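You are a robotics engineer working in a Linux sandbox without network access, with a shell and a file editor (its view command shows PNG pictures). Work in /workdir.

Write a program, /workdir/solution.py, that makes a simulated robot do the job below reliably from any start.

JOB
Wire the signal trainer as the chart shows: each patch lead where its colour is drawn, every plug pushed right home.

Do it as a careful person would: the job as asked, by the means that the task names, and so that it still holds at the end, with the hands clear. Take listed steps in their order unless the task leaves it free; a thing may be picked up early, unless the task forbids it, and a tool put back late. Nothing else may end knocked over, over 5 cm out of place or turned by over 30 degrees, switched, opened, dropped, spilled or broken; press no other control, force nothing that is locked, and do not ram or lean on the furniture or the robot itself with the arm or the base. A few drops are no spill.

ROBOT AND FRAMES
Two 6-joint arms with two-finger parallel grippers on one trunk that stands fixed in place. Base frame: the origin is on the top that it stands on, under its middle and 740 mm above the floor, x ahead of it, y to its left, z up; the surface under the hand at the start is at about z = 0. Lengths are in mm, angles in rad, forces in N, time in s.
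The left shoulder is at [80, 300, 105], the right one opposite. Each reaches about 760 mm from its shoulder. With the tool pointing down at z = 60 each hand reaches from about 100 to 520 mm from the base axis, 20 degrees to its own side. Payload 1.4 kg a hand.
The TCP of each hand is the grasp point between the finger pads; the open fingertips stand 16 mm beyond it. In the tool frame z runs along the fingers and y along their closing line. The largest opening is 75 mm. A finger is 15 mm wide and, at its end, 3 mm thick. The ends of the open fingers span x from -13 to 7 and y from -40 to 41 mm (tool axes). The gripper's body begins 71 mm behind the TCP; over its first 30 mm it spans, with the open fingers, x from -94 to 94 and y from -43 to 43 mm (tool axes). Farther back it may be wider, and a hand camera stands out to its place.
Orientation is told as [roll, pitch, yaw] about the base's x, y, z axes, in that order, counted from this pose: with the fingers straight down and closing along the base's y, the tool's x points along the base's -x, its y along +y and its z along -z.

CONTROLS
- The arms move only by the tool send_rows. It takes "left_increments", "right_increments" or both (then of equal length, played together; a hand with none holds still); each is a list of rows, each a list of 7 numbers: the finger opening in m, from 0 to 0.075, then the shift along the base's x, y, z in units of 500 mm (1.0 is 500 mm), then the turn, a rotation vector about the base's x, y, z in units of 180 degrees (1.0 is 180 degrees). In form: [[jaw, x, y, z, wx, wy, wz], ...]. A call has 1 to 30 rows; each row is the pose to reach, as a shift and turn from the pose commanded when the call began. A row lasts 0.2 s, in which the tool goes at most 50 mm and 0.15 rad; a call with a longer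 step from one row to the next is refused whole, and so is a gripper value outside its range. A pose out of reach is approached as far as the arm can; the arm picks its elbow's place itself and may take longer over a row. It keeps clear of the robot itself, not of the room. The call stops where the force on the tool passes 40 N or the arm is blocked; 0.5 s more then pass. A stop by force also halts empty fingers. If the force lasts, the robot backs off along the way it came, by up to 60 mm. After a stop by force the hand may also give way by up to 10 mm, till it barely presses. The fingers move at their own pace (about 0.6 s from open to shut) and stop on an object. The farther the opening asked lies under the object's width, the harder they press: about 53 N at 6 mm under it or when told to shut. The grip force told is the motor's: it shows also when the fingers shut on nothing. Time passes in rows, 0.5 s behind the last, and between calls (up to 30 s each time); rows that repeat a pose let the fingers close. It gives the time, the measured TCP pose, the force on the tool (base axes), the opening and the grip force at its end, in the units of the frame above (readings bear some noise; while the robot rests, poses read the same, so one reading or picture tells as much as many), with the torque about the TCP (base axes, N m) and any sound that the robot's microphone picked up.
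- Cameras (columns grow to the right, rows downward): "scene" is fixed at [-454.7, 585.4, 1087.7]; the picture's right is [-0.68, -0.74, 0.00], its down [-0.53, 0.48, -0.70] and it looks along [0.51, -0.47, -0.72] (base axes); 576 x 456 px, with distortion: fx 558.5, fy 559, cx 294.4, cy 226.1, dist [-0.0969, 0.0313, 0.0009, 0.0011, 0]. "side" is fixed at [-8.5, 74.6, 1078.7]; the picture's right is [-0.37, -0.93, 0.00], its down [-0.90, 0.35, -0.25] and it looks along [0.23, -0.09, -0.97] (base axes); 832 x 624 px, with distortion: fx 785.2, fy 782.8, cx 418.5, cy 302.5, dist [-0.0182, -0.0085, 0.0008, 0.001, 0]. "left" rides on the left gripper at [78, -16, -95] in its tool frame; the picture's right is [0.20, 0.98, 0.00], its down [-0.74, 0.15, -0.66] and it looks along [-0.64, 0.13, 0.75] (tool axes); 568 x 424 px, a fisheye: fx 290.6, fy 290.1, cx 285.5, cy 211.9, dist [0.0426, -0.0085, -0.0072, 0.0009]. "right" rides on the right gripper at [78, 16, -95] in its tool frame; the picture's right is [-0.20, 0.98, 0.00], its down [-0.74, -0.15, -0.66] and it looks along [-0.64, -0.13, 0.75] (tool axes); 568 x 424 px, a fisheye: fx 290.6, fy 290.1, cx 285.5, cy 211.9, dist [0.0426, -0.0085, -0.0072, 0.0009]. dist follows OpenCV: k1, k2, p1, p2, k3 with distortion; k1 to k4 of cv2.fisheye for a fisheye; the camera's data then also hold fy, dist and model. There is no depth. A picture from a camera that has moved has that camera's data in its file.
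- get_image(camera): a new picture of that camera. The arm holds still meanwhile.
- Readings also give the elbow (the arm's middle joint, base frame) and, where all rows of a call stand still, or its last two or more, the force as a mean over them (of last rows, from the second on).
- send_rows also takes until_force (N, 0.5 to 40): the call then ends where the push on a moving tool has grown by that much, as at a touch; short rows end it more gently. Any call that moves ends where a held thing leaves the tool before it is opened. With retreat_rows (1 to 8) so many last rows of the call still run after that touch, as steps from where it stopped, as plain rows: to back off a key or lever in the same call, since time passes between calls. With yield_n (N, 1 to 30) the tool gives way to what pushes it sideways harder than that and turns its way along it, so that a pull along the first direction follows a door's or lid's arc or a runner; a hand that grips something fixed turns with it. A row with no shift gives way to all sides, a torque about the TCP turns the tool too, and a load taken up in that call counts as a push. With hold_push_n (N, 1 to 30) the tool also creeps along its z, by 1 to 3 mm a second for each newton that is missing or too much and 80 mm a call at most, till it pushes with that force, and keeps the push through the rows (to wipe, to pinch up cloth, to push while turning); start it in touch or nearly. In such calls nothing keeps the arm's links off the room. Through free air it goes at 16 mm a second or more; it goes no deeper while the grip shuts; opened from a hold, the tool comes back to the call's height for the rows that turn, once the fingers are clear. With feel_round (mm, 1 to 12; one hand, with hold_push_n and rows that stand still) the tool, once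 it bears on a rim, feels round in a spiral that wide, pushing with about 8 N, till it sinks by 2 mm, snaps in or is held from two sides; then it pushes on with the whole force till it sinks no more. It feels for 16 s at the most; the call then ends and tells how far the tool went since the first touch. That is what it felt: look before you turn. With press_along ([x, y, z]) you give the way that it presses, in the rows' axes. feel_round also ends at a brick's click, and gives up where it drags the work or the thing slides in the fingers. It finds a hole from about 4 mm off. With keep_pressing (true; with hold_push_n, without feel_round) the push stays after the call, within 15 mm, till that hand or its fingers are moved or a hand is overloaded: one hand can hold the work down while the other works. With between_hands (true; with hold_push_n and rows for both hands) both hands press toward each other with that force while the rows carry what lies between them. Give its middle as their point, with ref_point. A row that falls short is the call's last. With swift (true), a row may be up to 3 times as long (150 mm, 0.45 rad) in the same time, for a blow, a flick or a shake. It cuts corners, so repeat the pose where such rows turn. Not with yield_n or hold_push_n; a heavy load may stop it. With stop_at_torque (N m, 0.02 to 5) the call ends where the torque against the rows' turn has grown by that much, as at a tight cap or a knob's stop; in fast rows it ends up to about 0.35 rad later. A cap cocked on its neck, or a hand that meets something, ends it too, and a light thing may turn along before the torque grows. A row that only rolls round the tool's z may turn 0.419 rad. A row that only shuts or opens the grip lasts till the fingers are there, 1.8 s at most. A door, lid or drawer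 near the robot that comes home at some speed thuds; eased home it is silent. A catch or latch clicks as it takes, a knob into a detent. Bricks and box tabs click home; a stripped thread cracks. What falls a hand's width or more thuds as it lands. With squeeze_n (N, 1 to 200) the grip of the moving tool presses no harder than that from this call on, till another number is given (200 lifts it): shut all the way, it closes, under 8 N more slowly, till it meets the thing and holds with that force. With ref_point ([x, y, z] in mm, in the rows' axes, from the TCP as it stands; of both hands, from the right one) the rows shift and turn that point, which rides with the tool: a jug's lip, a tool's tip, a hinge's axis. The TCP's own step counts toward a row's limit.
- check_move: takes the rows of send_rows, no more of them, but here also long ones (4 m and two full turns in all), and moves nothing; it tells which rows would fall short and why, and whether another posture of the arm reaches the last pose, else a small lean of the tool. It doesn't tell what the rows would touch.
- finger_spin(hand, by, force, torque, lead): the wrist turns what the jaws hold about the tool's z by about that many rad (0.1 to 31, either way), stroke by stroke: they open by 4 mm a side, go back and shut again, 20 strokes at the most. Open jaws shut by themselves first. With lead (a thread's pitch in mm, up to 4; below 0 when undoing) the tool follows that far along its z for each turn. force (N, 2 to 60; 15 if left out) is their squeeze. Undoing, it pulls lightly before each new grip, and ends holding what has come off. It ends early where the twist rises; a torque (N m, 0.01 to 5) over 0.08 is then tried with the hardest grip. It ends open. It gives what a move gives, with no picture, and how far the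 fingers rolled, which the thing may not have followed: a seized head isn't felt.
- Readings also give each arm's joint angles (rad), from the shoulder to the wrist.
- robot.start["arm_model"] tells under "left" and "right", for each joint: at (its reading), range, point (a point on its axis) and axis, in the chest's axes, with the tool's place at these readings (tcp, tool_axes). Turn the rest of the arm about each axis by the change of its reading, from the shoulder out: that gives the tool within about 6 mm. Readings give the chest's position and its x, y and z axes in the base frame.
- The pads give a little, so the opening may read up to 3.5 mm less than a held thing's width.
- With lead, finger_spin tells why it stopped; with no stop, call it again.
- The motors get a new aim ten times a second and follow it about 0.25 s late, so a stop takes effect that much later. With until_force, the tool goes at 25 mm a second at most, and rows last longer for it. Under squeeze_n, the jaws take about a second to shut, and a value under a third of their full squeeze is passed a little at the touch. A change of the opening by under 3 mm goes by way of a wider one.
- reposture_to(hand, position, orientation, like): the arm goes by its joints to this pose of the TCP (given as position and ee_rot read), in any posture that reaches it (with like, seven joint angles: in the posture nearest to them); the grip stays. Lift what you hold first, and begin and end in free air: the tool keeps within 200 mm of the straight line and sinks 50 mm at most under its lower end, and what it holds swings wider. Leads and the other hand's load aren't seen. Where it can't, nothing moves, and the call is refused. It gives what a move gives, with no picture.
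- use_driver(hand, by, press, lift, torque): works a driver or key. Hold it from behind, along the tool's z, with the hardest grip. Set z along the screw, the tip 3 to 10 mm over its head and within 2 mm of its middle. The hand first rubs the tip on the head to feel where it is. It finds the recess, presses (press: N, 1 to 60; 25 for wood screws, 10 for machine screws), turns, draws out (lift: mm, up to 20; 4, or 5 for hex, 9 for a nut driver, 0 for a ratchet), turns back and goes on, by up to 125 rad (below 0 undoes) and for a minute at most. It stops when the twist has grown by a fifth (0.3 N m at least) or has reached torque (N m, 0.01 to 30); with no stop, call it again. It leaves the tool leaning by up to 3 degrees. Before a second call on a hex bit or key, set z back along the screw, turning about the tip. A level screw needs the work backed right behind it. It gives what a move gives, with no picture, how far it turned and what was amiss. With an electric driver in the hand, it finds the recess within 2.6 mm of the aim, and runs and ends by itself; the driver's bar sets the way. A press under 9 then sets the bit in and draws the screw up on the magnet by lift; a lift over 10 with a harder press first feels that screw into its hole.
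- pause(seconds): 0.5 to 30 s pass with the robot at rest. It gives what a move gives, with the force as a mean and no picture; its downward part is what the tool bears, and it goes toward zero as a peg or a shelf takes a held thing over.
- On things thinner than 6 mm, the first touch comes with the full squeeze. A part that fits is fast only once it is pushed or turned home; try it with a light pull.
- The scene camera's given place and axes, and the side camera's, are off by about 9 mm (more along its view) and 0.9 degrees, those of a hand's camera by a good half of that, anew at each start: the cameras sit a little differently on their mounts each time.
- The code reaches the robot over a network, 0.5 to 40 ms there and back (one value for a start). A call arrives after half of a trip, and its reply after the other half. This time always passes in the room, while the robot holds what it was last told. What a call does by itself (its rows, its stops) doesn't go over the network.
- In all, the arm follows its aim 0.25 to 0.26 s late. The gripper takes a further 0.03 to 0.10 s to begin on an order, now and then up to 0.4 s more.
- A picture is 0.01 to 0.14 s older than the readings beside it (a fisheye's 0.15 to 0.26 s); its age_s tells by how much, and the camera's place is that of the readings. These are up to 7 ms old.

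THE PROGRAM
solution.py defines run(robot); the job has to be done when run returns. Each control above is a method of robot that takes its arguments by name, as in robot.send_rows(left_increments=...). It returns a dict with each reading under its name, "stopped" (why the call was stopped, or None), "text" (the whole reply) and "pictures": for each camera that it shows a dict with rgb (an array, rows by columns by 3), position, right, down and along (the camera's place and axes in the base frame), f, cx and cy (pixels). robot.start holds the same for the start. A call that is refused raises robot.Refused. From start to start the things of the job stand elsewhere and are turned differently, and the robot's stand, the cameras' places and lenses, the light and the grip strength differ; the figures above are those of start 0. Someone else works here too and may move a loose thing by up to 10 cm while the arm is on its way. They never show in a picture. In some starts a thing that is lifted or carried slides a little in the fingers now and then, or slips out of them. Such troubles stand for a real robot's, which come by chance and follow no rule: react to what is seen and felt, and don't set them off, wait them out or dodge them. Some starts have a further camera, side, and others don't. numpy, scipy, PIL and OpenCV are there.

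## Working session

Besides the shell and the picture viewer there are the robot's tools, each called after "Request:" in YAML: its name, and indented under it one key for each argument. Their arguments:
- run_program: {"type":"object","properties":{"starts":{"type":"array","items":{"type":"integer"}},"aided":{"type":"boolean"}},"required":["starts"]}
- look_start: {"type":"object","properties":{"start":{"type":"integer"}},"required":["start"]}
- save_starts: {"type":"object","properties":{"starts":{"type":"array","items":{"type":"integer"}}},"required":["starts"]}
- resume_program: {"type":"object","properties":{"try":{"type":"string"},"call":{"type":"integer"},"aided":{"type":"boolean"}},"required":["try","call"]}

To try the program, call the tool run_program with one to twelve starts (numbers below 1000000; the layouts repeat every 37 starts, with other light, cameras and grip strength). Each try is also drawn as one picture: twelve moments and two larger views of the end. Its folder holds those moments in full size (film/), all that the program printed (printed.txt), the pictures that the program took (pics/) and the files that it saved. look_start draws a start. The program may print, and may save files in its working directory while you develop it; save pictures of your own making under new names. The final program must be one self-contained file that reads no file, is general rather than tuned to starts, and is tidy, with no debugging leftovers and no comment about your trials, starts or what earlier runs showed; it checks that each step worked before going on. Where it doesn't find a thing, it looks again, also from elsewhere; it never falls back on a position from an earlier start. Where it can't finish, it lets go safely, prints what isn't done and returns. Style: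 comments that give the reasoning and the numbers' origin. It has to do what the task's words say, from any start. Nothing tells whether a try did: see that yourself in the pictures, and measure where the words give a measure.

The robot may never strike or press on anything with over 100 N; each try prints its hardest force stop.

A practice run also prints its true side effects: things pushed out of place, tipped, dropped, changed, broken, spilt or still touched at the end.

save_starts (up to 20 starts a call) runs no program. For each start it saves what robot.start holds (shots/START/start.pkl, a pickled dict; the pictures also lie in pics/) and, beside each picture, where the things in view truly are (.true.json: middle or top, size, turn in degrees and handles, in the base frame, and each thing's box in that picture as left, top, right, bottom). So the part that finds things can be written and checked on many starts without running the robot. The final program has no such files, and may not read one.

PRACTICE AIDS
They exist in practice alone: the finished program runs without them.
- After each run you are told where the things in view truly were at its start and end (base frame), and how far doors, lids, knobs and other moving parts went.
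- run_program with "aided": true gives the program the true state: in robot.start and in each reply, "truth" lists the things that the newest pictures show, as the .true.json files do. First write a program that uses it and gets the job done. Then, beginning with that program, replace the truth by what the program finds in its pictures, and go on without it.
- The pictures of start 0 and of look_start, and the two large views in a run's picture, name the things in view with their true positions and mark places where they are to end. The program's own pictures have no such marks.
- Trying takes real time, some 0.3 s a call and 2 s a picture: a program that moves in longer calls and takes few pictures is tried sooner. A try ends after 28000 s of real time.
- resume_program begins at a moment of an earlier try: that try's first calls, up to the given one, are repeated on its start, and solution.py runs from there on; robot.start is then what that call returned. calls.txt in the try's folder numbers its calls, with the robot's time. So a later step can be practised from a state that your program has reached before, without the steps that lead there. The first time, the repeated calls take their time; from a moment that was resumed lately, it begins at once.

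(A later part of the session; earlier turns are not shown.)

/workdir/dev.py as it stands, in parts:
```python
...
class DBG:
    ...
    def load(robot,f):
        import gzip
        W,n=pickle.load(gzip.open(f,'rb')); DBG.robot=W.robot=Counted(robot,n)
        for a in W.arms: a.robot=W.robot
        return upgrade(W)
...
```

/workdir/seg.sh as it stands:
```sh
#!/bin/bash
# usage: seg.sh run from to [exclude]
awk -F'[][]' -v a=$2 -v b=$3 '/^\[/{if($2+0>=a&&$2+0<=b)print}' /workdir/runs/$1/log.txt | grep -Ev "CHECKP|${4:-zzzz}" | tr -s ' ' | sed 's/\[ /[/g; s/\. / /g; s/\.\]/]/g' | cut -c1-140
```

```bash
cd /workdir && cat src/a_geom.py | sed -n 1,230p
```

```text
import collections
import contextlib
import copy
import itertools

import cv2
import numpy as np
from scipy import ndimage
from scipy.optimize import least_squares
from scipy.spatial.transform import Rotation

UP = np.array([0., 0., 1.])
DOWN = np.diag([-1., 1., -1.])      # tool axes at roll = pitch = yaw = 0
DEG = np.pi / 180


# ---------------------------------------------------------------- geometry

def turn(axis, angle):
    """Rotation matrices about base axis 0, 1 or 2, for any array of angles."""
    angle = np.asarray(angle, float)
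    i, j = (axis + 1) % 3, (axis + 2) % 3
    R = np.zeros(angle.shape + (3, 3))
    R[..., axis, axis] = 1
    R[..., i, i] = R[..., j, j] = np.cos(angle)
    R[..., j, i] = np.sin(angle)
    R[..., i, j] = -np.sin(angle)
    return R


def exp_rot(v):
    """Rotation matrices for any array of rotation vectors."""
    cross, angle = np.cross(np.eye(3), np.asarray(v, float)[..., None, :]), norm(v)[..., None, None] / np.pi
    return np.eye(3) + np.sinc(angle) * cross + np.sinc(angle / 2) ** 2 / 2 * cross @ cross


def log_rot(R):
    return Rotation.from_matrix(R).as_rotvec()


def inv(R):
    return np.swapaxes(R, -1, -2)


def apply(R, v):
    return (R @ np.asarray(v, float)[..., None])[..., 0]


def vec(*parts):
    return np.stack(np.broadcast_arrays(*parts), -1).astype(float)


def norm(v):
    return np.linalg.norm(v, axis=-1)


def unit(v):
    return v / (norm(v)[..., None] + 1e-12)


def heading(angle):
    return vec(np.cos(angle), np.sin(angle), 0)


def bearing(v):
    return np.arctan2(v[..., 1], v[..., 0])


def wrap(angle):
    return (angle + np.pi) % (2 * np.pi) - np.pi


def combos(*axes):
    """Every combination of the given values, as one flat array for each axis."""
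    return [a.ravel() for a in np.meshgrid(*axes, indexing='ij')]


def tool_axes(side, tilt):
    """Tool with its camera side toward the bearing `side`; tilt > 0 lifts that side."""
    return turn(2, np.asarray(side) + np.pi) @ turn(1, tilt) @ DOWN


class Kinematics:
    """Closed-form model of an arm: a yaw joint, three parallel pitch joints, two wrist joints."""
    USED = [0, 1, 3, 4, 5, 6]           # the third of the seven listed joints is fixed

    def __init__(self, start, hand):
        model, chest = start['arm_model'][hand], np.array(start['chest position'])
        at, self.range, points, axes = (np.array(model[k], float)[self.USED]
                                        for k in ('at', 'range', 'point', 'axis'))
        self.range[0] = np.sort(self.range[0] * np.sign(axes[0, 2]))    # the left yaw reads mirrored
        self.range[2, 0] = max(self.range[2, 0], .6)                    # a nearly stretched arm is limp
        # Turn the model to the posture with the upper arm upright and the tool straight down.
        chain = np.vstack([points, model['tcp']]) + chest
        change = np.array([0, 0, 1, 1, 1, 0]) * np.pi / 2 - at
        for i in range(5, -1, -1):
            chain[i + 1:] = (chain[i + 1:] - chain[i]) @ exp_rot(unit(axes[i]) * change[i]).T + chain[i]
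        self.base = chain[0] * [1, 1, 0]
        wrist = vec(chain[5, 0], self.base[1], chain[4, 2])
        self.wrist = DOWN @ (wrist - chain[6])
        # Links in the arm's plane, as complex numbers (outward + i * up).
        self.links = np.diff(np.vstack([self.base, chain[1:4], wrist]) @ [1, 0, 1j])

    def plane(self, q):
        pitch = np.cumsum(q[..., :4] * [0, 1, 1, 1], -1) - np.array([0, 0, .5, 1]) * np.pi
        return np.cumsum(self.links * np.exp(-1j * pitch), -1), pitch[..., 3]

    def joints(self, q):
        """Places of shoulder, elbow, wrist pitch joint and wrist centre."""
        c = self.plane(q)[0]
        return self.base + c.real[..., None] * heading(q[..., :1]) + c.imag[..., None] * UP

    def forward(self, q):
        R = (turn(2, q[..., 0]) @ turn(1, self.plane(q)[1]) @ turn(0, np.pi / 2 - q[..., 4])
             @ turn(2, -q[..., 5]) @ DOWN)
        return self.joints(q)[..., 3, :] - R @ self.wrist, R

    def inverse(self, p, R):
        w = p + R @ self.wrist - self.base
        yaw = bearing(w)
        M = turn(2, -yaw) @ R @ DOWN
        pitch = np.arctan2(M[..., 0, 2], M[..., 2, 2])
        shoulder, upper, fore, last = self.links
        c = np.hypot(w[..., 0], w[..., 1]) + 1j * w[..., 2] - shoulder - last * np.exp(-1j * pitch)
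        bend = np.arccos(np.clip((abs(c) ** 2 - abs(upper) ** 2 - abs(fore) ** 2)
                                 / (2 * abs(upper * fore)), -1, 1))
        lean = np.angle((abs(upper) + abs(fore) * np.exp(-1j * bend)) * upper / c)
        elbow = bend + np.angle(fore / upper) + np.pi / 2
        return vec(yaw, lean, elbow, pitch + np.pi - lean - elbow,
                   np.pi / 2 + np.arcsin(np.clip(M[..., 1, 2], -1, 1)),
                   -np.arctan2(M[..., 1, 0], M[..., 1, 1]))

    def margin(self, q):
        """Distance (rad) to the nearest joint limit."""
        return np.minimum(q - self.range[:, 0], self.range[:, 1] - q).min(-1)

    def limited(self, q):
        return np.clip(q, self.range[:, 0] + .03, self.range[:, 1] - .03)

    def jacobian(self, q, point):
        """Motion (m/rad) of a point of the tool for each joint."""
        p, R = self.forward(q + 1e-4 * np.eye(7, 6))
        moved = p + R @ point
        return (moved[:6] - moved[6]).T * 10

    def gravity(self, q):
        """Rough weight torques (N m), from lumped masses (kg) along a light arm."""
        def energy(q):
            z = self.plane(q)[0].imag
            p, R = self.forward(q)
            return (z @ [.75, 1.25, .95, .4] + .7 * (p + R @ [-40, 0, -110])[..., 2]) * 9.81e-3
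        e = energy(q[..., None, :] + 1e-4 * np.eye(7, 6))
        return (e[..., 6:] - e[..., :6]) / 1e-4


class View:
    """A picture with its lens and its place; the columns of R are right, down and along."""

    def __init__(self, picture, t=None, R=None):
        self.picture, self.rgb = picture, picture['rgb']
        self.t = np.array(picture['position'], float) if t is None else t
        self.R = R if R is not None else Rotation.from_matrix(
            np.array([picture[k] for k in ('right', 'down', 'along')]).T).as_matrix()
        self.focal = np.array([picture['f'], picture.get('fy', picture['f'])])
        self.centre = np.array([picture['cx'], picture['cy']])
        self.dist = np.array(picture.get('dist', np.zeros(5)), float)
        self.fisheye = picture.get('model') == 'fisheye'

    def at(self, t, R):
        view = copy.copy(self)
        view.t, view.R = t, R
        return view

    def within(self, t, R):
        """The same view, told in the frame that stands at (t, R)."""
        return self.at(R.T @ (self.t - t), R.T @ self.R)

    def lens(self, c):
        """Pixels of points in camera axes; points far outside the lens's field land off the picture."""
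        x, y, z = c[..., 0], c[..., 1], c[..., 2]
        r = np.hypot(x, y) + 1e-9
        angle = np.arctan2(r, z)
        if self.fisheye:
            gain = angle * np.polyval(np.r_[self.dist[3::-1], 1], angle * angle) / r
            flat = np.where((angle < 1.25)[..., None], c[..., :2] * gain[..., None], 9)
        else:
            k1, k2, p1, p2, k3 = self.dist
            x, y = x / np.maximum(z, 1), y / np.maximum(z, 1)
            r2 = x * x + y * y
            gain = 1 + r2 * (k1 + r2 * (k2 + r2 * k3))
            flat = np.where((angle < .85)[..., None],
                            vec(x * gain + 2 * p1 * x * y + p2 * (r2 + 2 * x * x),
                                y * gain + 2 * p2 * x * y + p1 * (r2 + 2 * y * y)), 9)
        return flat * self.focal + self.centre

    def project(self, points):
        return self.lens((points - self.t) @ self.R)

    def ray(self, uv):
        flat = (np.asarray(uv, float) - self.centre) / self.focal
        if self.fisheye:
            angle = r = norm(flat)
            for _ in range(8):
                angle = r / np.polyval(np.r_[self.dist[3::-1], 1], np.minimum(angle, 1.25) ** 2)
            c = np.concatenate([unit(flat) * np.sin(angle)[..., None], np.cos(angle)[..., None]], -1)
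        else:
            flat = cv2.undistortPoints(flat.reshape(-1, 1, 2), np.eye(3), self.dist).reshape(flat.shape)
            c = unit(vec(flat[..., 0], flat[..., 1], 1))
        return c @ self.R.T

    def on_plane(self, uv, z):
        ray = self.ray(uv)
        return self.t + ray * (z - self.t[2]) / ray[..., 2:]


def sample(image, uv):
    """Bilinear values of an image at any array of pixels; 0 outside."""
    flat = uv.reshape(-1, 2).astype(np.float32)
    n = len(flat)
    flat = np.pad(flat, ((0, -n % 1024), (0, 0))).reshape(-1, 1024, 2)
    values = cv2.remap(image, flat, None, cv2.INTER_LINEAR)
    return values.reshape((-1,) + image.shape[2:])[:n].reshape(uv.shape[:-1] + image.shape[2:])


def grid(x0, x1, y0, y1, step, z=0.):
    return vec(np.arange(x0, x1, step)[:, None], np.arange(y0, y1, step), z)
```

```bash
cd /workdir && for a in "12 676 690" "17 560 572" "17 801 810" "17 868 880" "17 1122 1133" "20 525 548" "20 740 756" "22 118 130" "23 368 380" "14 545 566" "6 625 640"; do set -- $a; echo "--- $1"; ./seg.sh 041_start$1 $2 $3 "down|plugs|outside|plans|pivot " ; done
```

```text
--- 12
[680] == PLAN white 5 right cost 4.23 5.93 slant 80.1 at [71.7 -149.4 6.3] open 28.0 roll 9.95
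[680] travel right way 110 0 to [72.8 -141.1 47.9]
[683] right hand out of reach, approached as far as the arm can row 11 (row 11: joint 4 at its end (1 is at the shoulder); short by 3.0 mm a
[683] == SNAG 2 4 out of reach [18 24 91 65 32 142] tcp [69 -145 112] F [9.2 -2.6 2.3]
[686] == UNHOOK 0
[686] travel right way 165 0 to [-0.5 -77.1 150 ]
[690] travel right way 165 0 to [72.8 -141.1 47.9]
--- 17
[561] pivoted at [-110.6 147.3 81.8] wound, spare [-151.6 275 ]
[562] held [-1.1 0 14.9] 16 -> [-4.2 -0.3 17.7] 3 sc 41 far 62@3 w 11.8 truth [-1.4 1.1 18.5] 2
[562] travel right way 135 0 to [-174.2 94.8 65.1]
[566] right hand out of reach, approached as far as the arm can row 2 (row 2: the arm would meet the robot's body; short by 7.0 mm and 0.017
[566] == SNAG 1 4 out of reach [-1 -8 176 175 -0 3] tcp [-176 95 108] F [0.5 1.5 3.9]
[569] SETBACK the right arm was held up on its way
[572] travel right way 110 0 to [-182.2 16.2 48.1]
--- 17
[801] == PLAN black 7 right cost 0.72 3.88 slant -64.9 at [9.6 -213.7 3.5] open 28.0 roll 0.0
[801] travel right way 140 0 to [-0.5 -211.2 47.5]
[807] == SNAG 2 6 [1 40 78 63 -4 2] tcp [2 -209 108] F [7.8 -8.3 4.5]
[810] == UNHOOK 0
[810] travel right way 165 0 to [-24.1 -108.1 150 ]
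--- 17
[868] heard snap
[868] press 14 [0.3 1.3 -16.2] [-2.9 1.5 10 ] snap
[869] press 16 [0.2 0.7 -18 ] [-4 3 13.8] snap
[871] home: no print
[873] == SEATED black 7
[875] right hand out of reach, approached as far as the arm can row 3 (row 3: joint 4 at its end (1 is at the shoulder); short by 8.0 mm and
[875] travel right way 165 0 to [-61.6 13.2 169.9]
[876] STOP stopped in row 3 (right hand): the force on the tool passed its limit at 40 N (t
[876] == SNAG 4 4 stopped in row 3 (right hand): the force on the tool passed its limit at 40 N (the readings are from after the stop); the 
[879] == UNHOOK 0
[879] travel right way 165 0 to [-14 -69.3 150 ]
--- 17
[1122] got 11.5 24.9
[1122] travel right way 0 0 to [-129.9 -220 37.5]
[1127] travel right way 0 0 to [-157.8 -222.2 72.7]
[1129] == SNAG 2 2 [-1 49 78 62 -4 16] tcp [-159 -209 74] F [5.2 -6.8 1 ]
[1132] == UNHOOK 0
[1132] travel right way 165 0 to [-93.9 -118.7 150 ]
--- 20
[525] travel right spare -3 to [0.9 -84.1 118.8]
[532] == SNAG 1 6 [49 -11 30 96 55 -7] tcp [-27 -46 102] F [-16.1 17 -9.7]
[535] SETBACK the right arm was held up on its way
[538] travel right way 170 140 to [22.8 197 54.5]
[542] == SNAG 6 8 [6 8 11 -13 79 21] tcp [-120 29 169] F [-4.2 -1.5 -4.8]
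[545] travel right way 0 0 to [-216.4 184 53 ]
--- 20
[743] gripped [2.1 -1.2 1.6] 13.3 5.1
[743] SETBACK the plug was not gripped by its sides
[748] travel right way 210 0 to [-62.8 1.8 171 ]
[750] STOP stopped in row 4 (right hand): the force on the tool passed its limit at 40 N (t
[750] == SNAG 6 7 stopped in row 4 (right hand): the force on the tool passed its limit at 40 N (the readings are from after the stop); the 
[753] == UNHOOK 0
[753] travel right way 210 0 to [17 -93.9 150 ]
[755] == SNAG 7 7 [-5 67 17 127 -5 -2] tcp [74 -176 20] F [6 -3.5 8.9]
--- 22
[118] got 11.2 26.1
[118] travel right spare -2 to [-255.4 -37.9 36.5]
[125] == SNAG 6 11 [88 12 7 -13 57 67] tcp [-214 -138 186] F [2.5 -1.4 4 ]
[128] SETBACK the right arm was held up on its way
--- 23
[368] travel left way 135 0 to [-141.2 204.8 45.2]
[375] left hand out of reach, approached as far as the arm can row 4 (row 4: the arm would meet the robot's body; short by 4.0 mm and 0.0 ra
[375] travel left way 165 0 to [-68.5 74.3 190.5]
[376] left hand out of reach, approached as far as the arm can row 1 (row 1: the arm would meet the robot's body; short by 10.0 mm and 0.017
[376] == SNAG 4 4 out of reach [4 -10 232 234 4 3] tcp [-140 203 61] F [0.9 1.7 -3.3]
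[379] == UNHOOK 0
[379] travel left way 165 0 to [-92.6 101.8 150 ]
--- 14
[549] peck 0.11 [-1.1 0.3 -6.3] [-3 2 1.9]
[550] press 10 [-2 -0.2 -11.8] [2.1 -1.5 12.1] 
[551] press 12 [-2.7 0.2 -14.5] [1.9 -1.6 17.3] 
[552] STOP stopped in row 3 (right hand): the force on the tool passed its limit at 40 N (t
[552] heard snap
[552] press 14 [-2 0.3 -14.3] [-0.7 0.8 2.9] snap
[553] press 16 [-3.7 -0.4 -17.4] [-0.3 -1.1 21.7] snap
[555] HOME grip [-0.5 1 21.5] 27 side -3 tip err [-1.5 0.7 -2.4]
[557] rises 9:1.0/90
[557] == SEATED blue 9
[559] travel right way 165 0 to [144.4 219.5 62.2]
[566] == PLAN blue 6 right cost 0.23 2.2 slant -54.97 at [97.5 155.8 6.4] open 28.0 roll 0.0
[566] travel right way 110 0 to [86.2 155.7 47.1]
--- 6
[627] pivoted at [-139.8 126 89.5] wound, spare [148.2 103.1]
[628] held [8.4 0 15.1] 19 -> [8.2 -0.1 17.3] 25 sc 50 far 51@25 w 11.6 truth [11.9 -2.4 20.3] 27
[629] travel right way 135 40 to [-0.1 -87.6 120.1]
[636] hover [-19.3 11.8 -5.8] side -47.55 wound, spare [154.5 64.6]
[636] SETBACK the cable holds the hand back
[639] travel right spare -45 to [24.1 231 56.4]
[639] travel right way 170 0 to [-232.1 144.6 56.3]
```

```bash
cd /workdir && ls runs/041_start17 | grep -v -E "png|ck_" ; sed -n '806,808p' runs/041_start17/calls.txt | cut -c1-900; python3 - <<'E'
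import pickle,numpy as np
s=pickle.load(open('shots/17/start.pkl','rb'))
print(s['arm_model']['right']['range'])
E
grep -h "out of reach" runs/04[01]_*/log.txt runs/03[78]_*/log.txt | sed 's/.*(row [0-9]*: //' | cut -c1-32 | sort | uniq -c
```

```text
calls.txt
data.pkl
film
log.txt
pics
printed.txt
solution.py
806 1204.8 s send_rows
807 1205.7 s send_rows
808 1205.7 s get_image
[[-2.58309, 3.01942], [-1.53589, 2.05949], [0.0, 0.0], [0.03491, 3.05433], [-1.53589, 1.53589], [0.03491, 3.10669], [-2.05949, 2.05949]]
      1 [1000] == SNAG 1 1 out of reach 
      1 [1002] == SNAG 2 2 out of reach 
      1 [1004] == SNAG 2 2 out of reach 
      1 [1006] == SNAG 1 1 out of reach 
      1 [1008] == SNAG 2 2 out of reach 
      1 [1010] == SNAG 2 2 out of reach 
      1 [1012] == SNAG 2 2 out of reach 
      1 [1014] == SNAG 1 1 out of reach 
      1 [1016] == SNAG 2 2 out of reach 
      1 [1018] == SNAG 1 1 out of reach 
      1 [1020] == SNAG 2 2 out of reach 
      1 [1022] == SNAG 2 2 out of reach 
      1 [1024] == SNAG 1 1 out of reach 
      1 [1026] == SNAG 2 2 out of reach 
      1 [1028] == SNAG 2 2 out of reach 
      1 [1030] == SNAG 2 2 out of reach 
      1 [1032] == SNAG 1 1 out of reach 
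      1 [1034] == SNAG 2 2 out of reach 
      1 [1036] == SNAG 1 1 out of reach 
      1 [1038] == SNAG 2 2 out of reach 
      1 [1044] == SNAG 2 3 out of reach 
      1 [1046] == SNAG 2 2 out of reach 
      1 [1048] == SNAG 2 2 out of reach 
      1 [1050] == SNAG 2 2 out of reach 
      1 [1052] == SNAG 2 2 out of reach 
      1 [1054] == SNAG 2 2 out of reach 
      1 [1056] == SNAG 2 2 out of reach 
      1 [1058] == SNAG 2 2 out of reach 
      1 [1060] == SNAG 2 2 out of reach 
      1 [1062] == SNAG 3 3 out of reach 
      1 [1064] == SNAG 2 2 out of reach 
      1 [1066] == SNAG 3 3 out of reach 
      1 [1068] == SNAG 2 2 out of reach 
      1 [1070] == SNAG 3 3 out of reach 
      1 [1072] == SNAG 2 2 out of reach 
      1 [1074] == SNAG 3 3 out of reach 
      1 [1076] == SNAG 2 2 out of reach 
      1 [1078] == SNAG 3 3 out of reach 
      1 [1080] == SNAG 3 3 out of reach 
      1 [1082] == SNAG 2 2 out of reach 
      1 [1084] == SNAG 3 3 out of reach 
      1 [1085] == SNAG 3 6 out of reach 
      1 [1086] == SNAG 2 2 out of reach 
      1 [1088] == SNAG 3 3 out of reach 
      1 [1090] == SNAG 2 2 out of reach 
      1 [1092] == SNAG 3 3 out of reach 
      1 [1094] == SNAG 2 2 out of reach 
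      1 [1096] == SNAG 3 3 out of reach 
      1 [1098] == SNAG 3 3 out of reach 
      1 [1100] == SNAG 2 2 out of reach 
      1 [1102] == SNAG 3 3 out of reach 
      1 [1104] == SNAG 2 2 out of reach 
      1 [1106] == SNAG 3 3 out of reach 
      1 [1108] == SNAG 2 2 out of reach 
      1 [1110] == SNAG 3 3 out of reach 
      1 [1112] == SNAG 2 2 out of reach 
      1 [1114] == SNAG 3 3 out of reach 
      1 [1116] == SNAG 2 2 out of reach 
      1 [1118] == SNAG 2 2 out of reach 
      1 [1120] == SNAG 2 2 out of reach 
      1 [1122] == SNAG 2 2 out of reach 
      1 [1124] == SNAG 2 2 out of reach 
      1 [1126] == SNAG 2 2 out of reach 
      1 [1128] == SNAG 2 2 out of reach 
      1 [1130] == SNAG 2 2 out of reach 
      1 [1132] == SNAG 2 2 out of reach 
      1 [1134] == SNAG 3 3 out of reach 
      1 [1136] == SNAG 2 2 out of reach 
      1 [1138] == SNAG 3 3 out of reach 
      1 [1140] == SNAG 2 2 out of reach 
      1 [1142] == SNAG 3 3 out of reach 
      1 [1144] == SNAG 2 2 out of reach 
      1 [1146] == SNAG 3 3 out of reach 
      1 [1148] == SNAG 2 2 out of reach 
      1 [1150] == SNAG 3 3 out of reach 
      1 [1152] == SNAG 3 3 out of reach 
      1 [1154] == SNAG 2 2 out of reach 
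      1 [1156] == SNAG 3 3 out of reach 
      1 [1158] == SNAG 2 2 out of reach 
      1 [1160] == SNAG 3 3 out of reach 
      1 [1162] == SNAG 2 2 out of reach 
      1 [1164] == SNAG 3 3 out of reach 
      1 [1166] == SNAG 2 2 out of reach 
      1 [1168] == SNAG 3 3 out of reach 
      1 [1170] == SNAG 2 2 out of reach 
      1 [1172] == SNAG 2 2 out of reach 
      1 [1174] == SNAG 2 2 out of reach 
      1 [1176] == SNAG 2 2 out of reach 
      1 [1178] == SNAG 2 2 out of reach 
      1 [1180] == SNAG 2 2 out of reach 
      1 [1182] == SNAG 2 2 out of reach 
      1 [1184] == SNAG 2 2 out of reach 
      1 [1186] == SNAG 2 2 out of reach 
      1 [1188] == SNAG 4 4 out of reach 
      1 [1190] == SNAG 2 2 out of reach 
      1 [1192] == SNAG 4 4 out of reach 
      1 [1194] == SNAG 2 2 out of reach 
      1 [1196] == SNAG 4 4 out of reach 
      1 [1198] == SNAG 2 2 out of reach 
      1 [1200] == SNAG 4 4 out of reach 
      1 [1202] == SNAG 2 2 out of reach 
      1 [1204] == SNAG 4 4 out of reach 
      1 [1206] == SNAG 3 3 out of reach 
      1 [1208] == SNAG 2 2 out of reach 
      1 [1210] == SNAG 3 3 out of reach 
      1 [1212] == SNAG 2 2 out of reach 
      1 [1214] == SNAG 3 3 out of reach 
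      1 [1216] == SNAG 2 2 out of reach 
      1 [1218] == SNAG 3 3 out of reach 
      1 [1220] == SNAG 2 2 out of reach 
      1 [1222] == SNAG 3 3 out of reach 
      1 [1228] == SNAG 1 4 out of reach 
      1 [1229] == SNAG 2 2 out of reach 
      1 [1231] == SNAG 2 2 out of reach 
      1 [1233] == SNAG 2 2 out of reach 
      1 [1235] == SNAG 2 2 out of reach 
      1 [1237] == SNAG 2 2 out of reach 
      1 [1239] == SNAG 2 2 out of reach 
      1 [1241] == SNAG 2 2 out of reach 
      1 [1243] == SNAG 2 2 out of reach 
      1 [1245] == SNAG 2 2 out of reach 
      1 [1247] == SNAG 2 2 out of reach 
      1 [1249] == SNAG 2 2 out of reach 
      1 [1251] == SNAG 2 2 out of reach 
      1 [1252] == SNAG 1 9 out of reach 
      1 [1253] == SNAG 2 2 out of reach 
      1 [1255] == SNAG 2 2 out of reach 
      1 [1256] == SNAG 2 2 out of reach 
      1 [1257] == SNAG 2 2 out of reach 
      1 [1259] == SNAG 2 2 out of reach 
      1 [1261] == SNAG 2 2 out of reach 
      1 [1263] == SNAG 2 2 out of reach 
      1 [1265] == SNAG 2 2 out of reach 
      1 [1267] == SNAG 2 2 out of reach 
      1 [1267] == SNAG 3 5 out of reach 
      1 [1269] == SNAG 2 2 out of reach 
      1 [1271] == SNAG 2 2 out of reach 
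      1 [1273] == SNAG 2 2 out of reach 
      1 [1275] == SNAG 2 2 out of reach 
      1 [1277] == SNAG 2 2 out of reach 
      1 [1279] == SNAG 2 2 out of reach 
      1 [1281] == SNAG 2 2 out of reach 
      1 [1283] == SNAG 2 2 out of reach 
      1 [1285] == SNAG 2 2 out of reach 
      1 [1287] == SNAG 2 2 out of reach 
      1 [1288] == SNAG 1 4 out of reach 
      1 [1289] == SNAG 2 2 out of reach 
      1 [1291] == SNAG 2 2 out of reach 
      1 [1293] == SNAG 2 2 out of reach 
      1 [1295] == SNAG 2 2 out of reach 
      1 [1297] == SNAG 2 2 out of reach 
      1 [1299] == SNAG 2 2 out of reach 
      1 [1301] == SNAG 2 2 out of reach 
      1 [1303] == SNAG 2 2 out of reach 
      1 [1305] == SNAG 2 2 out of reach 
      1 [1307] == SNAG 2 2 out of reach 
      1 [1308] == SNAG 1 3 out of reach 
      1 [1309] == SNAG 2 2 out of reach 
      1 [1311] == SNAG 2 2 out of reach 
      1 [1313] == SNAG 2 2 out of reach 
      1 [1315] == SNAG 2 2 out of reach 
      1 [1317] == SNAG 2 2 out of reach 
      1 [1319] == SNAG 2 2 out of reach 
      1 [1321] == SNAG 2 2 out of reach 
      1 [1322] == SNAG 2 5 out of reach 
      1 [1323] == SNAG 2 2 out of reach 
      1 [1325] == SNAG 2 2 out of reach 
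      1 [1327] == SNAG 2 2 out of reach 
      1 [1329] == SNAG 2 2 out of reach 
      1 [1330] == SNAG 2 2 out of reach 
      1 [1331] == SNAG 2 2 out of reach 
      1 [1333] == SNAG 2 2 out of reach 
      1 [1334] == SNAG 2 2 out of reach 
      1 [1335] == SNAG 2 2 out of reach 
      1 [1336] == SNAG 2 2 out of reach 
      1 [1337] == SNAG 2 2 out of reach 
      1 [1339] == SNAG 2 2 out of reach 
      1 [1340] == SNAG 2 2 out of reach 
      1 [1341] == SNAG 2 2 out of reach 
      1 [1343] == SNAG 2 2 out of reach 
      1 [1345] == SNAG 2 2 out of reach 
      1 [1347] == SNAG 2 2 out of reach 
      1 [1347] == SNAG 2 3 out of reach 
      1 [1349] == SNAG 2 2 out of reach 
      1 [1349] == SNAG 3 3 out of reach 
      1 [1351] == SNAG 2 2 out of reach 
      1 [1353] == SNAG 2 2 out of reach 
      1 [1355] == SNAG 2 2 out of reach 
      1 [1355] == SNAG 2 3 out of reach 
      1 [1357] == SNAG 2 2 out of reach 
      1 [1359] == SNAG 2 2 out of reach 
      1 [1360] == SNAG 3 3 out of reach 
      1 [1361] == SNAG 2 2 out of reach 
      1 [1362] == SNAG 3 3 out of reach 
      1 [1363] == SNAG 2 2 out of reach 
      1 [1364] == SNAG 3 3 out of reach 
      1 [1365] == SNAG 2 2 out of reach 
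      1 [1366] == SNAG 3 3 out of reach 
      1 [1367] == SNAG 2 2 out of reach 
      1 [1368] == SNAG 3 3 out of reach 
      1 [1369] == SNAG 2 2 out of reach 
      1 [1370] == SNAG 1 1 out of reach 
      1 [1371] == SNAG 2 2 out of reach 
      1 [1372] == SNAG 3 3 out of reach 
      1 [1373] == SNAG 2 2 out of reach 
      1 [1374] == SNAG 3 3 out of reach 
      1 [1375] == SNAG 2 2 out of reach 
      1 [1376] == SNAG 3 3 out of reach 
      1 [1377] == SNAG 2 2 out of reach 
      1 [1378] == SNAG 3 3 out of reach 
      1 [1379] == SNAG 2 2 out of reach 
      1 [1380] == SNAG 3 3 out of reach 
      1 [1381] == SNAG 2 2 out of reach 
      1 [1382] == SNAG 1 1 out of reach 
      1 [1383] == SNAG 2 2 out of reach 
      1 [1384] == SNAG 3 3 out of reach 
      1 [1385] == SNAG 2 2 out of reach 
      1 [1386] == SNAG 3 3 out of reach 
      1 [1387] == SNAG 2 2 out of reach 
      1 [1388] == SNAG 3 3 out of reach 
      1 [1389] == SNAG 2 2 out of reach 
      1 [1390] == SNAG 3 3 out of reach 
      1 [1391] == SNAG 2 2 out of reach 
      1 [1392] == SNAG 3 3 out of reach 
      1 [1393] == SNAG 2 2 out of reach 
      1 [1394] == SNAG 1 1 out of reach 
      1 [1395] == SNAG 2 2 out of reach 
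      1 [1396] == SNAG 3 3 out of reach 
      1 [1397] == SNAG 2 2 out of reach 
      1 [1398] == SNAG 3 3 out of reach 
      1 [1399] == SNAG 2 2 out of reach 
      1 [1400] == SNAG 3 3 out of reach 
      1 [1401] == SNAG 2 2 out of reach 
      1 [1402] == SNAG 3 3 out of reach 
      1 [1403] == SNAG 2 2 out of reach 
      1 [1404] == SNAG 3 3 out of reach 
      1 [1405] == SNAG 2 2 out of reach 
      1 [1406] == SNAG 1 1 out of reach 
      1 [1407] == SNAG 2 2 out of reach 
      1 [1408] == SNAG 3 3 out of reach 
      1 [1409] == SNAG 2 2 out of reach 
      1 [1410] == SNAG 3 3 out of reach 
      1 [1411] == SNAG 2 2 out of reach 
      1 [1412] == SNAG 3 3 out of reach 
      1 [1413] == SNAG 2 2 out of reach 
      1 [1414] == SNAG 3 3 out of reach 
      1 [1415] == SNAG 2 2 out of reach 
      1 [1416] == SNAG 3 3 out of reach 
      1 [1417] == SNAG 2 2 out of reach 
      1 [1418] == SNAG 1 1 out of reach 
      1 [1419] == SNAG 2 2 out of reach 
      1 [1420] == SNAG 3 3 out of reach 
      1 [1421] == SNAG 2 2 out of reach 
      1 [1422] == SNAG 3 3 out of reach 
      1 [1423] == SNAG 2 2 out of reach 
      1 [1424] == SNAG 3 3 out of reach 
      1 [1425] == SNAG 2 2 out of reach 
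      1 [1426] == SNAG 3 3 out of reach 
      1 [1427] == SNAG 2 2 out of reach 
      1 [1428] == SNAG 3 3 out of reach 
      1 [1429] == SNAG 2 2 out of reach 
      1 [1430] == SNAG 1 1 out of reach 
      1 [1431] == SNAG 2 2 out of reach 
      1 [1432] == SNAG 3 3 out of reach 
      1 [1433] == SNAG 2 2 out of reach 
      1 [1434] == SNAG 3 3 out of reach 
      1 [1435] == SNAG 2 2 out of reach 
      1 [1436] == SNAG 3 3 out of reach 
      1 [1437] == SNAG 2 2 out of reach 
      1 [1438] == SNAG 3 3 out of reach 
      1 [1439] == SNAG 2 2 out of reach 
      1 [1440] == SNAG 3 3 out of reach 
      1 [1441] == SNAG 2 2 out of reach 
      1 [1442] == SNAG 1 1 out of reach 
      1 [1443] == SNAG 2 2 out of reach 
      1 [1444] == SNAG 3 3 out of reach 
      1 [1445] == SNAG 3 3 out of reach 
      1 [1446] == SNAG 3 3 out of reach 
      1 [1447] == SNAG 2 2 out of reach 
      1 [1448] == SNAG 3 3 out of reach 
      1 [1449] == SNAG 3 3 out of reach 
      1 [1450] == SNAG 3 3 out of reach 
      1 [1451] == SNAG 2 2 out of reach 
      1 [1452] == SNAG 3 3 out of reach 
      1 [1453] == SNAG 3 3 out of reach 
      1 [1454] == SNAG 1 1 out of reach 
      1 [1455] == SNAG 2 2 out of reach 
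      1 [1456] == SNAG 3 3 out of reach 
      1 [1457] == SNAG 3 3 out of reach 
      1 [1458] == SNAG 3 3 out of reach 
      1 [1459] == SNAG 2 2 out of reach 
      1 [1460] == SNAG 3 3 out of reach 
      1 [1461] == SNAG 3 3 out of reach 
      1 [1462] == SNAG 3 3 out of reach 
      1 [1463] == SNAG 3 3 out of reach 
      1 [1464] == SNAG 3 3 out of reach 
      1 [1465] == SNAG 2 2 out of reach 
      1 [1466] == SNAG 1 1 out of reach 
      1 [1467] == SNAG 3 3 out of reach 
      1 [1468] == SNAG 3 3 out of reach 
      1 [1469] == SNAG 2 2 out of reach 
      1 [1470] == SNAG 3 3 out of reach 
      1 [1471] == SNAG 3 3 out of reach 
      1 [1472] == SNAG 3 3 out of reach 
      1 [1473] == SNAG 2 2 out of reach 
      1 [1474] == SNAG 3 3 out of reach 
      1 [1475] == SNAG 3 3 out of reach 
      1 [1476] == SNAG 3 3 out of reach 
      1 [1477] == SNAG 2 2 out of reach 
      1 [1478] == SNAG 1 1 out of reach 
      1 [1479] == SNAG 3 3 out of reach 
      1 [1480] == SNAG 3 3 out of reach 
      1 [1481] == SNAG 2 2 out of reach 
      1 [1482] == SNAG 3 3 out of reach 
      1 [1483] == SNAG 2 2 out of reach 
      1 [1484] == SNAG 3 3 out of reach 
      1 [1485] == SNAG 2 2 out of reach 
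      1 [1486] == SNAG 6 6 out of reach 
      1 [1487] == SNAG 2 2 out of reach 
      1 [1488] == SNAG 6 6 out of reach 
      1 [1489] == SNAG 2 2 out of reach 
      1 [1490] == SNAG 1 1 out of reach 
      1 [1491] == SNAG 2 2 out of reach 
      1 [1492] == SNAG 6 6 out of reach 
      1 [1493] == SNAG 2 2 out of reach 
      1 [1494] == SNAG 6 6 out of reach 
      1 [1495] == SNAG 2 2 out of reach 
      1 [1496] == SNAG 6 6 out of reach 
      1 [1497] == SNAG 2 2 out of reach 
      1 [1498] == SNAG 7 7 out of reach 
      1 [1500] == SNAG 7 7 out of reach 
      1 [1502] == SNAG 1 1 out of reach 
      1 [1502] == SNAG 2 2 out of reach 
      1 [1504] == SNAG 3 3 out of reach 
      1 [1504] == SNAG 7 7 out of reach 
      1 [1506] == SNAG 2 2 out of reach 
      1 [1506] == SNAG 7 7 out of reach 
      1 [1508] == SNAG 7 7 out of reach 
      1 [1510] == SNAG 7 7 out of reach 
      1 [1512] == SNAG 7 7 out of reach 
      1 [1514] == SNAG 1 1 out of reach 
      1 [1516] == SNAG 7 7 out of reach 
      1 [1518] == SNAG 7 7 out of reach 
      1 [1519] == SNAG 2 3 out of reach 
      1 [1520] == SNAG 7 7 out of reach 
      1 [1521] == SNAG 2 2 out of reach 
      1 [1522] == SNAG 5 5 out of reach 
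      1 [1523] == SNAG 2 2 out of reach 
      1 [1524] == SNAG 5 5 out of reach 
      1 [1525] == SNAG 2 2 out of reach 
      1 [1526] == SNAG 1 1 out of reach 
      1 [1527] == SNAG 2 2 out of reach 
      1 [1528] == SNAG 5 5 out of reach 
      1 [1529] == SNAG 2 2 out of reach 
      1 [1530] == SNAG 5 5 out of reach 
      1 [1531] == SNAG 2 2 out of reach 
      1 [1532] == SNAG 5 5 out of reach 
      1 [1533] == SNAG 2 2 out of reach 
      1 [1534] == SNAG 5 5 out of reach 
      1 [1535] == SNAG 2 2 out of reach 
< truncated lines 372-644 >
... reach 
      1 [1969] == SNAG 1 1 out of reach 
      1 [1971] == SNAG 2 2 out of reach 
      1 [1973] == SNAG 2 2 out of reach 
      1 [1975] == SNAG 1 1 out of reach 
      1 [1977] == SNAG 2 2 out of reach 
      1 [1979] == SNAG 2 2 out of reach 
      1 [1981] == SNAG 2 2 out of reach 
      1 [1983] == SNAG 1 1 out of reach 
      1 [1985] == SNAG 2 2 out of reach 
      1 [1987] == SNAG 1 1 out of reach 
      1 [1989] == SNAG 2 2 out of reach 
      1 [1991] == SNAG 2 2 out of reach 
      1 [1993] == SNAG 1 1 out of reach 
      1 [1995] == SNAG 2 2 out of reach 
      1 [1997] == SNAG 2 2 out of reach 
      1 [1999] == SNAG 2 2 out of reach 
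      1 [2001] == SNAG 1 1 out of reach 
      1 [2003] == SNAG 2 2 out of reach 
      1 [2005] == SNAG 1 1 out of reach 
      1 [2007] == SNAG 2 2 out of reach 
      1 [2009] == SNAG 2 2 out of reach 
      1 [2011] == SNAG 1 1 out of reach 
      1 [2013] == SNAG 2 2 out of reach 
      1 [2015] == SNAG 2 2 out of reach 
      1 [2017] == SNAG 2 2 out of reach 
      1 [2019] == SNAG 1 1 out of reach 
      1 [2021] == SNAG 2 2 out of reach 
      1 [2023] == SNAG 1 1 out of reach 
      1 [2025] == SNAG 2 2 out of reach 
      1 [2027] == SNAG 3 3 out of reach 
      1 [2029] == SNAG 1 1 out of reach 
      1 [2031] == SNAG 3 3 out of reach 
      1 [2033] == SNAG 2 2 out of reach 
      1 [2035] == SNAG 3 3 out of reach 
      1 [2037] == SNAG 1 1 out of reach 
      1 [2039] == SNAG 3 3 out of reach 
      1 [2041] == SNAG 1 1 out of reach 
      1 [2043] == SNAG 3 3 out of reach 
      1 [2051] == SNAG 2 4 out of reach 
      1 [2053] == SNAG 2 2 out of reach 
      1 [2055] == SNAG 3 3 out of reach 
      1 [2059] == SNAG 2 2 out of reach 
      1 [2061] == SNAG 2 2 out of reach 
      1 [2063] == SNAG 2 2 out of reach 
      1 [2065] == SNAG 2 2 out of reach 
      1 [2067] == SNAG 2 2 out of reach 
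      1 [2069] == SNAG 2 2 out of reach 
      1 [2071] == SNAG 4 4 out of reach 
      1 [2073] == SNAG 2 2 out of reach 
      1 [2075] == SNAG 4 4 out of reach 
      1 [2078] == SNAG 2 2 out of reach 
      1 [2081] == SNAG 2 3 out of reach 
      1 [2083] == SNAG 2 2 out of reach 
      1 [2085] == SNAG 2 2 out of reach 
      1 [2087] == SNAG 2 2 out of reach 
      1 [2089] == SNAG 2 2 out of reach 
      1 [357] == SNAG 1 3 out of reach [
      1 [361] == SNAG 3 3 out of reach [
      1 [365] == SNAG 2 2 out of reach [
      1 [369] == SNAG 3 3 out of reach [
      1 [376] == SNAG 4 4 out of reach [
      1 [377] == SNAG 3 3 out of reach [
      1 [381] == SNAG 2 2 out of reach [
      1 [385] == SNAG 3 3 out of reach [
      1 [389] == SNAG 3 3 out of reach [
      1 [399] == SNAG 2 2 out of reach [
      1 [401] == SNAG 2 2 out of reach [
      1 [403] == SNAG 2 2 out of reach [
      1 [405] == SNAG 2 2 out of reach [
      1 [407] == SNAG 2 2 out of reach [
      1 [409] == SNAG 2 2 out of reach [
      1 [411] == SNAG 2 2 out of reach [
      1 [413] == SNAG 2 2 out of reach [
      1 [415] == SNAG 2 2 out of reach [
      1 [417] == SNAG 2 2 out of reach [
      1 [419] == SNAG 2 2 out of reach [
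      1 [421] == SNAG 2 2 out of reach [
      1 [423] == SNAG 2 2 out of reach [
      1 [425] == SNAG 2 2 out of reach [
      1 [427] == SNAG 2 2 out of reach [
      1 [429] == SNAG 2 2 out of reach [
      1 [431] == SNAG 2 2 out of reach [
      1 [433] == SNAG 2 2 out of reach [
      1 [435] == SNAG 2 2 out of reach [
      1 [437] == SNAG 2 2 out of reach [
      1 [439] == SNAG 2 2 out of reach [
      1 [441] == SNAG 2 2 out of reach [
      1 [443] == SNAG 2 2 out of reach [
      1 [445] == SNAG 2 2 out of reach [
      1 [447] == SNAG 2 2 out of reach [
      1 [449] == SNAG 2 2 out of reach [
      1 [451] == SNAG 2 2 out of reach [
      1 [453] == SNAG 2 2 out of reach [
      1 [455] == SNAG 2 2 out of reach [
      1 [457] == SNAG 2 2 out of reach [
      1 [459] == SNAG 2 2 out of reach [
      1 [461] == SNAG 2 2 out of reach [
      1 [463] == SNAG 2 2 out of reach [
      1 [465] == SNAG 2 2 out of reach [
      1 [467] == SNAG 2 2 out of reach [
      1 [469] == SNAG 2 2 out of reach [
      1 [471] == SNAG 2 2 out of reach [
      1 [473] == SNAG 2 2 out of reach [
      1 [475] == SNAG 2 2 out of reach [
      1 [477] == SNAG 2 2 out of reach [
      1 [479] == SNAG 2 2 out of reach [
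      1 [481] == SNAG 2 2 out of reach [
      1 [483] == SNAG 2 2 out of reach [
      1 [485] == SNAG 2 2 out of reach [
      1 [487] == SNAG 2 2 out of reach [
      1 [489] == SNAG 2 2 out of reach [
      1 [491] == SNAG 2 2 out of reach [
      1 [493] == SNAG 2 2 out of reach [
      1 [495] == SNAG 2 2 out of reach [
      1 [497] == SNAG 2 2 out of reach [
      1 [499] == SNAG 2 2 out of reach [
      1 [501] == SNAG 2 2 out of reach [
      1 [503] == SNAG 2 2 out of reach [
      1 [505] == SNAG 2 2 out of reach [
      1 [507] == SNAG 2 2 out of reach [
      1 [509] == SNAG 2 2 out of reach [
      1 [511] == SNAG 2 2 out of reach [
      1 [513] == SNAG 2 2 out of reach [
      1 [515] == SNAG 2 2 out of reach [
      1 [517] == SNAG 2 2 out of reach [
      1 [519] == SNAG 2 2 out of reach [
      1 [521] == SNAG 2 2 out of reach [
      1 [523] == SNAG 2 2 out of reach [
      1 [525] == SNAG 2 2 out of reach [
      1 [527] == SNAG 2 2 out of reach [
      1 [529] == SNAG 2 2 out of reach [
      1 [531] == SNAG 2 2 out of reach [
      1 [533] == SNAG 2 2 out of reach [
      1 [535] == SNAG 2 2 out of reach [
      1 [537] == SNAG 2 2 out of reach [
      1 [539] == SNAG 2 2 out of reach [
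      1 [541] == SNAG 2 2 out of reach [
      1 [543] == SNAG 2 2 out of reach [
      1 [545] == SNAG 2 2 out of reach [
      1 [547] == SNAG 2 2 out of reach [
      1 [549] == SNAG 2 2 out of reach [
      1 [551] == SNAG 2 2 out of reach [
      1 [553] == SNAG 2 2 out of reach [
      1 [555] == SNAG 2 2 out of reach [
      1 [557] == SNAG 2 2 out of reach [
      1 [559] == SNAG 2 2 out of reach [
      1 [561] == SNAG 2 2 out of reach [
      1 [563] == SNAG 2 2 out of reach [
      1 [565] == SNAG 2 2 out of reach [
      1 [566] == SNAG 1 4 out of reach [
      1 [567] == SNAG 2 2 out of reach [
      1 [569] == SNAG 2 2 out of reach [
      1 [571] == SNAG 2 2 out of reach [
      1 [573] == SNAG 2 2 out of reach [
      1 [575] == SNAG 2 2 out of reach [
      1 [577] == SNAG 2 2 out of reach [
      1 [579] == SNAG 2 2 out of reach [
      1 [581] == SNAG 2 2 out of reach [
      1 [583] == SNAG 2 2 out of reach [
      1 [585] == SNAG 2 2 out of reach [
      1 [587] == SNAG 2 2 out of reach [
      1 [589] == SNAG 2 2 out of reach [
      1 [591] == SNAG 2 2 out of reach [
      1 [593] == SNAG 2 2 out of reach [
      1 [595] == SNAG 2 2 out of reach [
      1 [597] == SNAG 2 2 out of reach [
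      1 [599] == SNAG 2 2 out of reach [
      1 [601] == SNAG 3 3 out of reach [
      1 [603] == SNAG 2 2 out of reach [
      1 [605] == SNAG 3 3 out of reach [
      1 [609] == SNAG 2 2 out of reach [
      1 [611] == SNAG 2 2 out of reach [
      1 [613] == SNAG 2 2 out of reach [
      1 [615] == SNAG 1 1 out of reach [
      1 [617] == SNAG 3 3 out of reach [
      1 [619] == SNAG 2 2 out of reach [
      1 [621] == SNAG 3 3 out of reach [
      1 [623] == SNAG 2 2 out of reach [
      1 [625] == SNAG 3 3 out of reach [
      1 [627] == SNAG 2 2 out of reach [
      1 [629] == SNAG 3 3 out of reach [
      1 [631] == SNAG 2 2 out of reach [
      1 [633] == SNAG 3 3 out of reach [
      1 [635] == SNAG 2 2 out of reach [
      1 [637] == SNAG 2 2 out of reach [
      1 [639] == SNAG 2 2 out of reach [
      1 [641] == SNAG 2 2 out of reach [
      1 [643] == SNAG 2 2 out of reach [
      1 [645] == SNAG 2 2 out of reach [
      1 [647] == SNAG 2 2 out of reach [
      1 [649] == SNAG 2 2 out of reach [
      1 [651] == SNAG 2 2 out of reach [
      1 [656] == SNAG 2 2 out of reach [
      1 [658] == SNAG 1 1 out of reach [
      1 [660] == SNAG 2 2 out of reach [
      1 [662] == SNAG 3 3 out of reach [
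      1 [664] == SNAG 2 2 out of reach [
      1 [667] == SNAG 1 2 out of reach [
      1 [669] == SNAG 2 2 out of reach [
      1 [671] == SNAG 1 1 out of reach [
      1 [673] == SNAG 2 2 out of reach [
      1 [675] == SNAG 2 2 out of reach [
      1 [677] == SNAG 1 1 out of reach [
      1 [679] == SNAG 2 2 out of reach [
      1 [681] == SNAG 3 3 out of reach [
      1 [683] == SNAG 2 2 out of reach [
      1 [683] == SNAG 2 4 out of reach [
      1 [685] == SNAG 1 1 out of reach [
      1 [687] == SNAG 2 2 out of reach [
      1 [689] == SNAG 1 1 out of reach [
      1 [691] == SNAG 2 2 out of reach [
      1 [693] == SNAG 2 2 out of reach [
      1 [695] == SNAG 1 1 out of reach [
      1 [697] == SNAG 2 2 out of reach [
      1 [699] == SNAG 3 3 out of reach [
      1 [701] == SNAG 2 2 out of reach [
      1 [703] == SNAG 1 1 out of reach [
      1 [705] == SNAG 2 2 out of reach [
      1 [707] == SNAG 1 1 out of reach [
      1 [709] == SNAG 2 2 out of reach [
      1 [711] == SNAG 3 3 out of reach [
      1 [713] == SNAG 1 1 out of reach [
      1 [715] == SNAG 3 3 out of reach [
      1 [717] == SNAG 3 3 out of reach [
      1 [719] == SNAG 4 4 out of reach [
      1 [721] == SNAG 1 1 out of reach [
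      1 [723] == SNAG 4 4 out of reach [
      1 [725] == SNAG 1 1 out of reach [
      1 [727] == SNAG 3 3 out of reach [
      1 [729] == SNAG 4 4 out of reach [
      1 [731] == SNAG 1 1 out of reach [
      1 [733] == SNAG 4 4 out of reach [
      1 [735] == SNAG 3 3 out of reach [
      1 [737] == SNAG 4 4 out of reach [
      1 [739] == SNAG 1 1 out of reach [
      1 [741] == SNAG 4 4 out of reach [
      1 [743] == SNAG 1 1 out of reach [
      1 [745] == SNAG 4 4 out of reach [
      1 [747] == SNAG 3 3 out of reach [
      1 [749] == SNAG 1 1 out of reach [
      1 [751] == SNAG 2 2 out of reach [
      1 [753] == SNAG 3 3 out of reach [
      1 [755] == SNAG 2 2 out of reach [
      1 [757] == SNAG 1 1 out of reach [
      1 [759] == SNAG 2 2 out of reach [
      1 [761] == SNAG 1 1 out of reach [
      1 [763] == SNAG 2 2 out of reach [
      1 [765] == SNAG 4 4 out of reach [
      1 [767] == SNAG 1 1 out of reach [
      1 [769] == SNAG 4 4 out of reach [
      1 [771] == SNAG 3 3 out of reach [
      1 [773] == SNAG 4 4 out of reach [
      1 [775] == SNAG 1 1 out of reach [
      1 [777] == SNAG 4 4 out of reach [
      1 [779] == SNAG 1 1 out of reach [
      1 [781] == SNAG 4 4 out of reach [
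      1 [783] == SNAG 3 3 out of reach [
      1 [785] == SNAG 1 1 out of reach [
      1 [787] == SNAG 3 3 out of reach [
      1 [789] == SNAG 2 2 out of reach [
      1 [791] == SNAG 3 3 out of reach [
      1 [793] == SNAG 1 1 out of reach [
      1 [795] == SNAG 3 3 out of reach [
      1 [797] == SNAG 1 1 out of reach [
      1 [799] == SNAG 3 3 out of reach [
      1 [806] == SNAG 2 2 out of reach [
      1 [808] == SNAG 1 1 out of reach [
      1 [810] == SNAG 2 2 out of reach [
      1 [812] == SNAG 3 3 out of reach [
      1 [814] == SNAG 2 2 out of reach [
      1 [816] == SNAG 1 1 out of reach [
      1 [818] == SNAG 2 2 out of reach [
      1 [820] == SNAG 1 1 out of reach [
      1 [822] == SNAG 2 2 out of reach [
      1 [824] == SNAG 2 2 out of reach [
      1 [826] == SNAG 1 1 out of reach [
      1 [828] == SNAG 2 2 out of reach [
      1 [830] == SNAG 3 3 out of reach [
      1 [832] == SNAG 2 2 out of reach [
      1 [834] == SNAG 1 1 out of reach [
      1 [836] == SNAG 2 2 out of reach [
      1 [838] == SNAG 1 1 out of reach [
      1 [840] == SNAG 2 2 out of reach [
      1 [842] == SNAG 2 2 out of reach [
      1 [844] == SNAG 1 1 out of reach [
      1 [846] == SNAG 2 2 out of reach [
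      1 [848] == SNAG 2 2 out of reach [
      1 [850] == SNAG 2 2 out of reach [
      1 [852] == SNAG 1 1 out of reach [
      1 [854] == SNAG 2 2 out of reach [
      1 [856] == SNAG 1 1 out of reach [
      1 [858] == SNAG 2 2 out of reach [
      1 [860] == SNAG 2 2 out of reach [
      1 [862] == SNAG 1 1 out of reach [
      1 [864] == SNAG 2 2 out of reach [
      1 [866] == SNAG 2 2 out of reach [
      1 [868] == SNAG 2 2 out of reach [
      1 [870] == SNAG 1 1 out of reach [
      1 [872] == SNAG 2 2 out of reach [
      1 [874] == SNAG 1 1 out of reach [
      1 [876] == SNAG 2 2 out of reach [
      1 [878] == SNAG 2 2 out of reach [
      1 [880] == SNAG 1 1 out of reach [
      1 [882] == SNAG 2 2 out of reach [
      1 [884] == SNAG 2 2 out of reach [
      1 [886] == SNAG 2 2 out of reach [
      1 [888] == SNAG 1 1 out of reach [
      1 [890] == SNAG 2 2 out of reach [
      1 [892] == SNAG 1 1 out of reach [
      1 [894] == SNAG 2 2 out of reach [
      1 [896] == SNAG 2 2 out of reach [
      1 [898] == SNAG 1 1 out of reach [
      1 [900] == SNAG 2 2 out of reach [
      1 [902] == SNAG 2 2 out of reach [
      1 [904] == SNAG 2 2 out of reach [
      1 [906] == SNAG 1 1 out of reach [
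      1 [908] == SNAG 2 2 out of reach [
      1 [910] == SNAG 1 1 out of reach [
      1 [912] == SNAG 2 2 out of reach [
      1 [914] == SNAG 2 2 out of reach [
      1 [916] == SNAG 1 1 out of reach [
      1 [918] == SNAG 2 2 out of reach [
      1 [920] == SNAG 2 2 out of reach [
      1 [922] == SNAG 2 2 out of reach [
      1 [924] == SNAG 1 1 out of reach [
      1 [926] == SNAG 2 2 out of reach [
      1 [928] == SNAG 1 1 out of reach [
      1 [930] == SNAG 2 2 out of reach [
      1 [932] == SNAG 2 2 out of reach [
      1 [934] == SNAG 1 1 out of reach [
      1 [936] == SNAG 2 2 out of reach [
      1 [938] == SNAG 2 2 out of reach [
      1 [940] == SNAG 2 2 out of reach [
      1 [942] == SNAG 1 1 out of reach [
      1 [944] == SNAG 2 2 out of reach [
      1 [946] == SNAG 1 1 out of reach [
      1 [948] == SNAG 2 2 out of reach [
      1 [950] == SNAG 2 2 out of reach [
      1 [952] == SNAG 1 1 out of reach [
      1 [954] == SNAG 2 2 out of reach [
      1 [956] == SNAG 2 2 out of reach [
      1 [958] == SNAG 2 2 out of reach [
      1 [960] == SNAG 1 1 out of reach [
      1 [962] == SNAG 2 2 out of reach [
      1 [964] == SNAG 1 1 out of reach [
      1 [966] == SNAG 2 2 out of reach [
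      1 [968] == SNAG 2 2 out of reach [
      1 [970] == SNAG 1 1 out of reach [
      1 [972] == SNAG 2 2 out of reach [
      1 [974] == SNAG 2 2 out of reach [
      1 [976] == SNAG 2 2 out of reach [
      1 [978] == SNAG 1 1 out of reach [
      1 [980] == SNAG 2 2 out of reach [
      1 [982] == SNAG 1 1 out of reach [
      1 [984] == SNAG 2 2 out of reach [
      1 [986] == SNAG 2 2 out of reach [
      1 [988] == SNAG 1 1 out of reach [
      1 [990] == SNAG 2 2 out of reach [
      1 [992] == SNAG 2 2 out of reach [
      1 [994] == SNAG 2 2 out of reach [
      1 [996] == SNAG 1 1 out of reach [
      1 [998] == SNAG 2 2 out of reach [
     19 joint 4 at its end (1 is at the 
   1297 the arm would meet the other arm
     12 the arm would meet the robot's b
```

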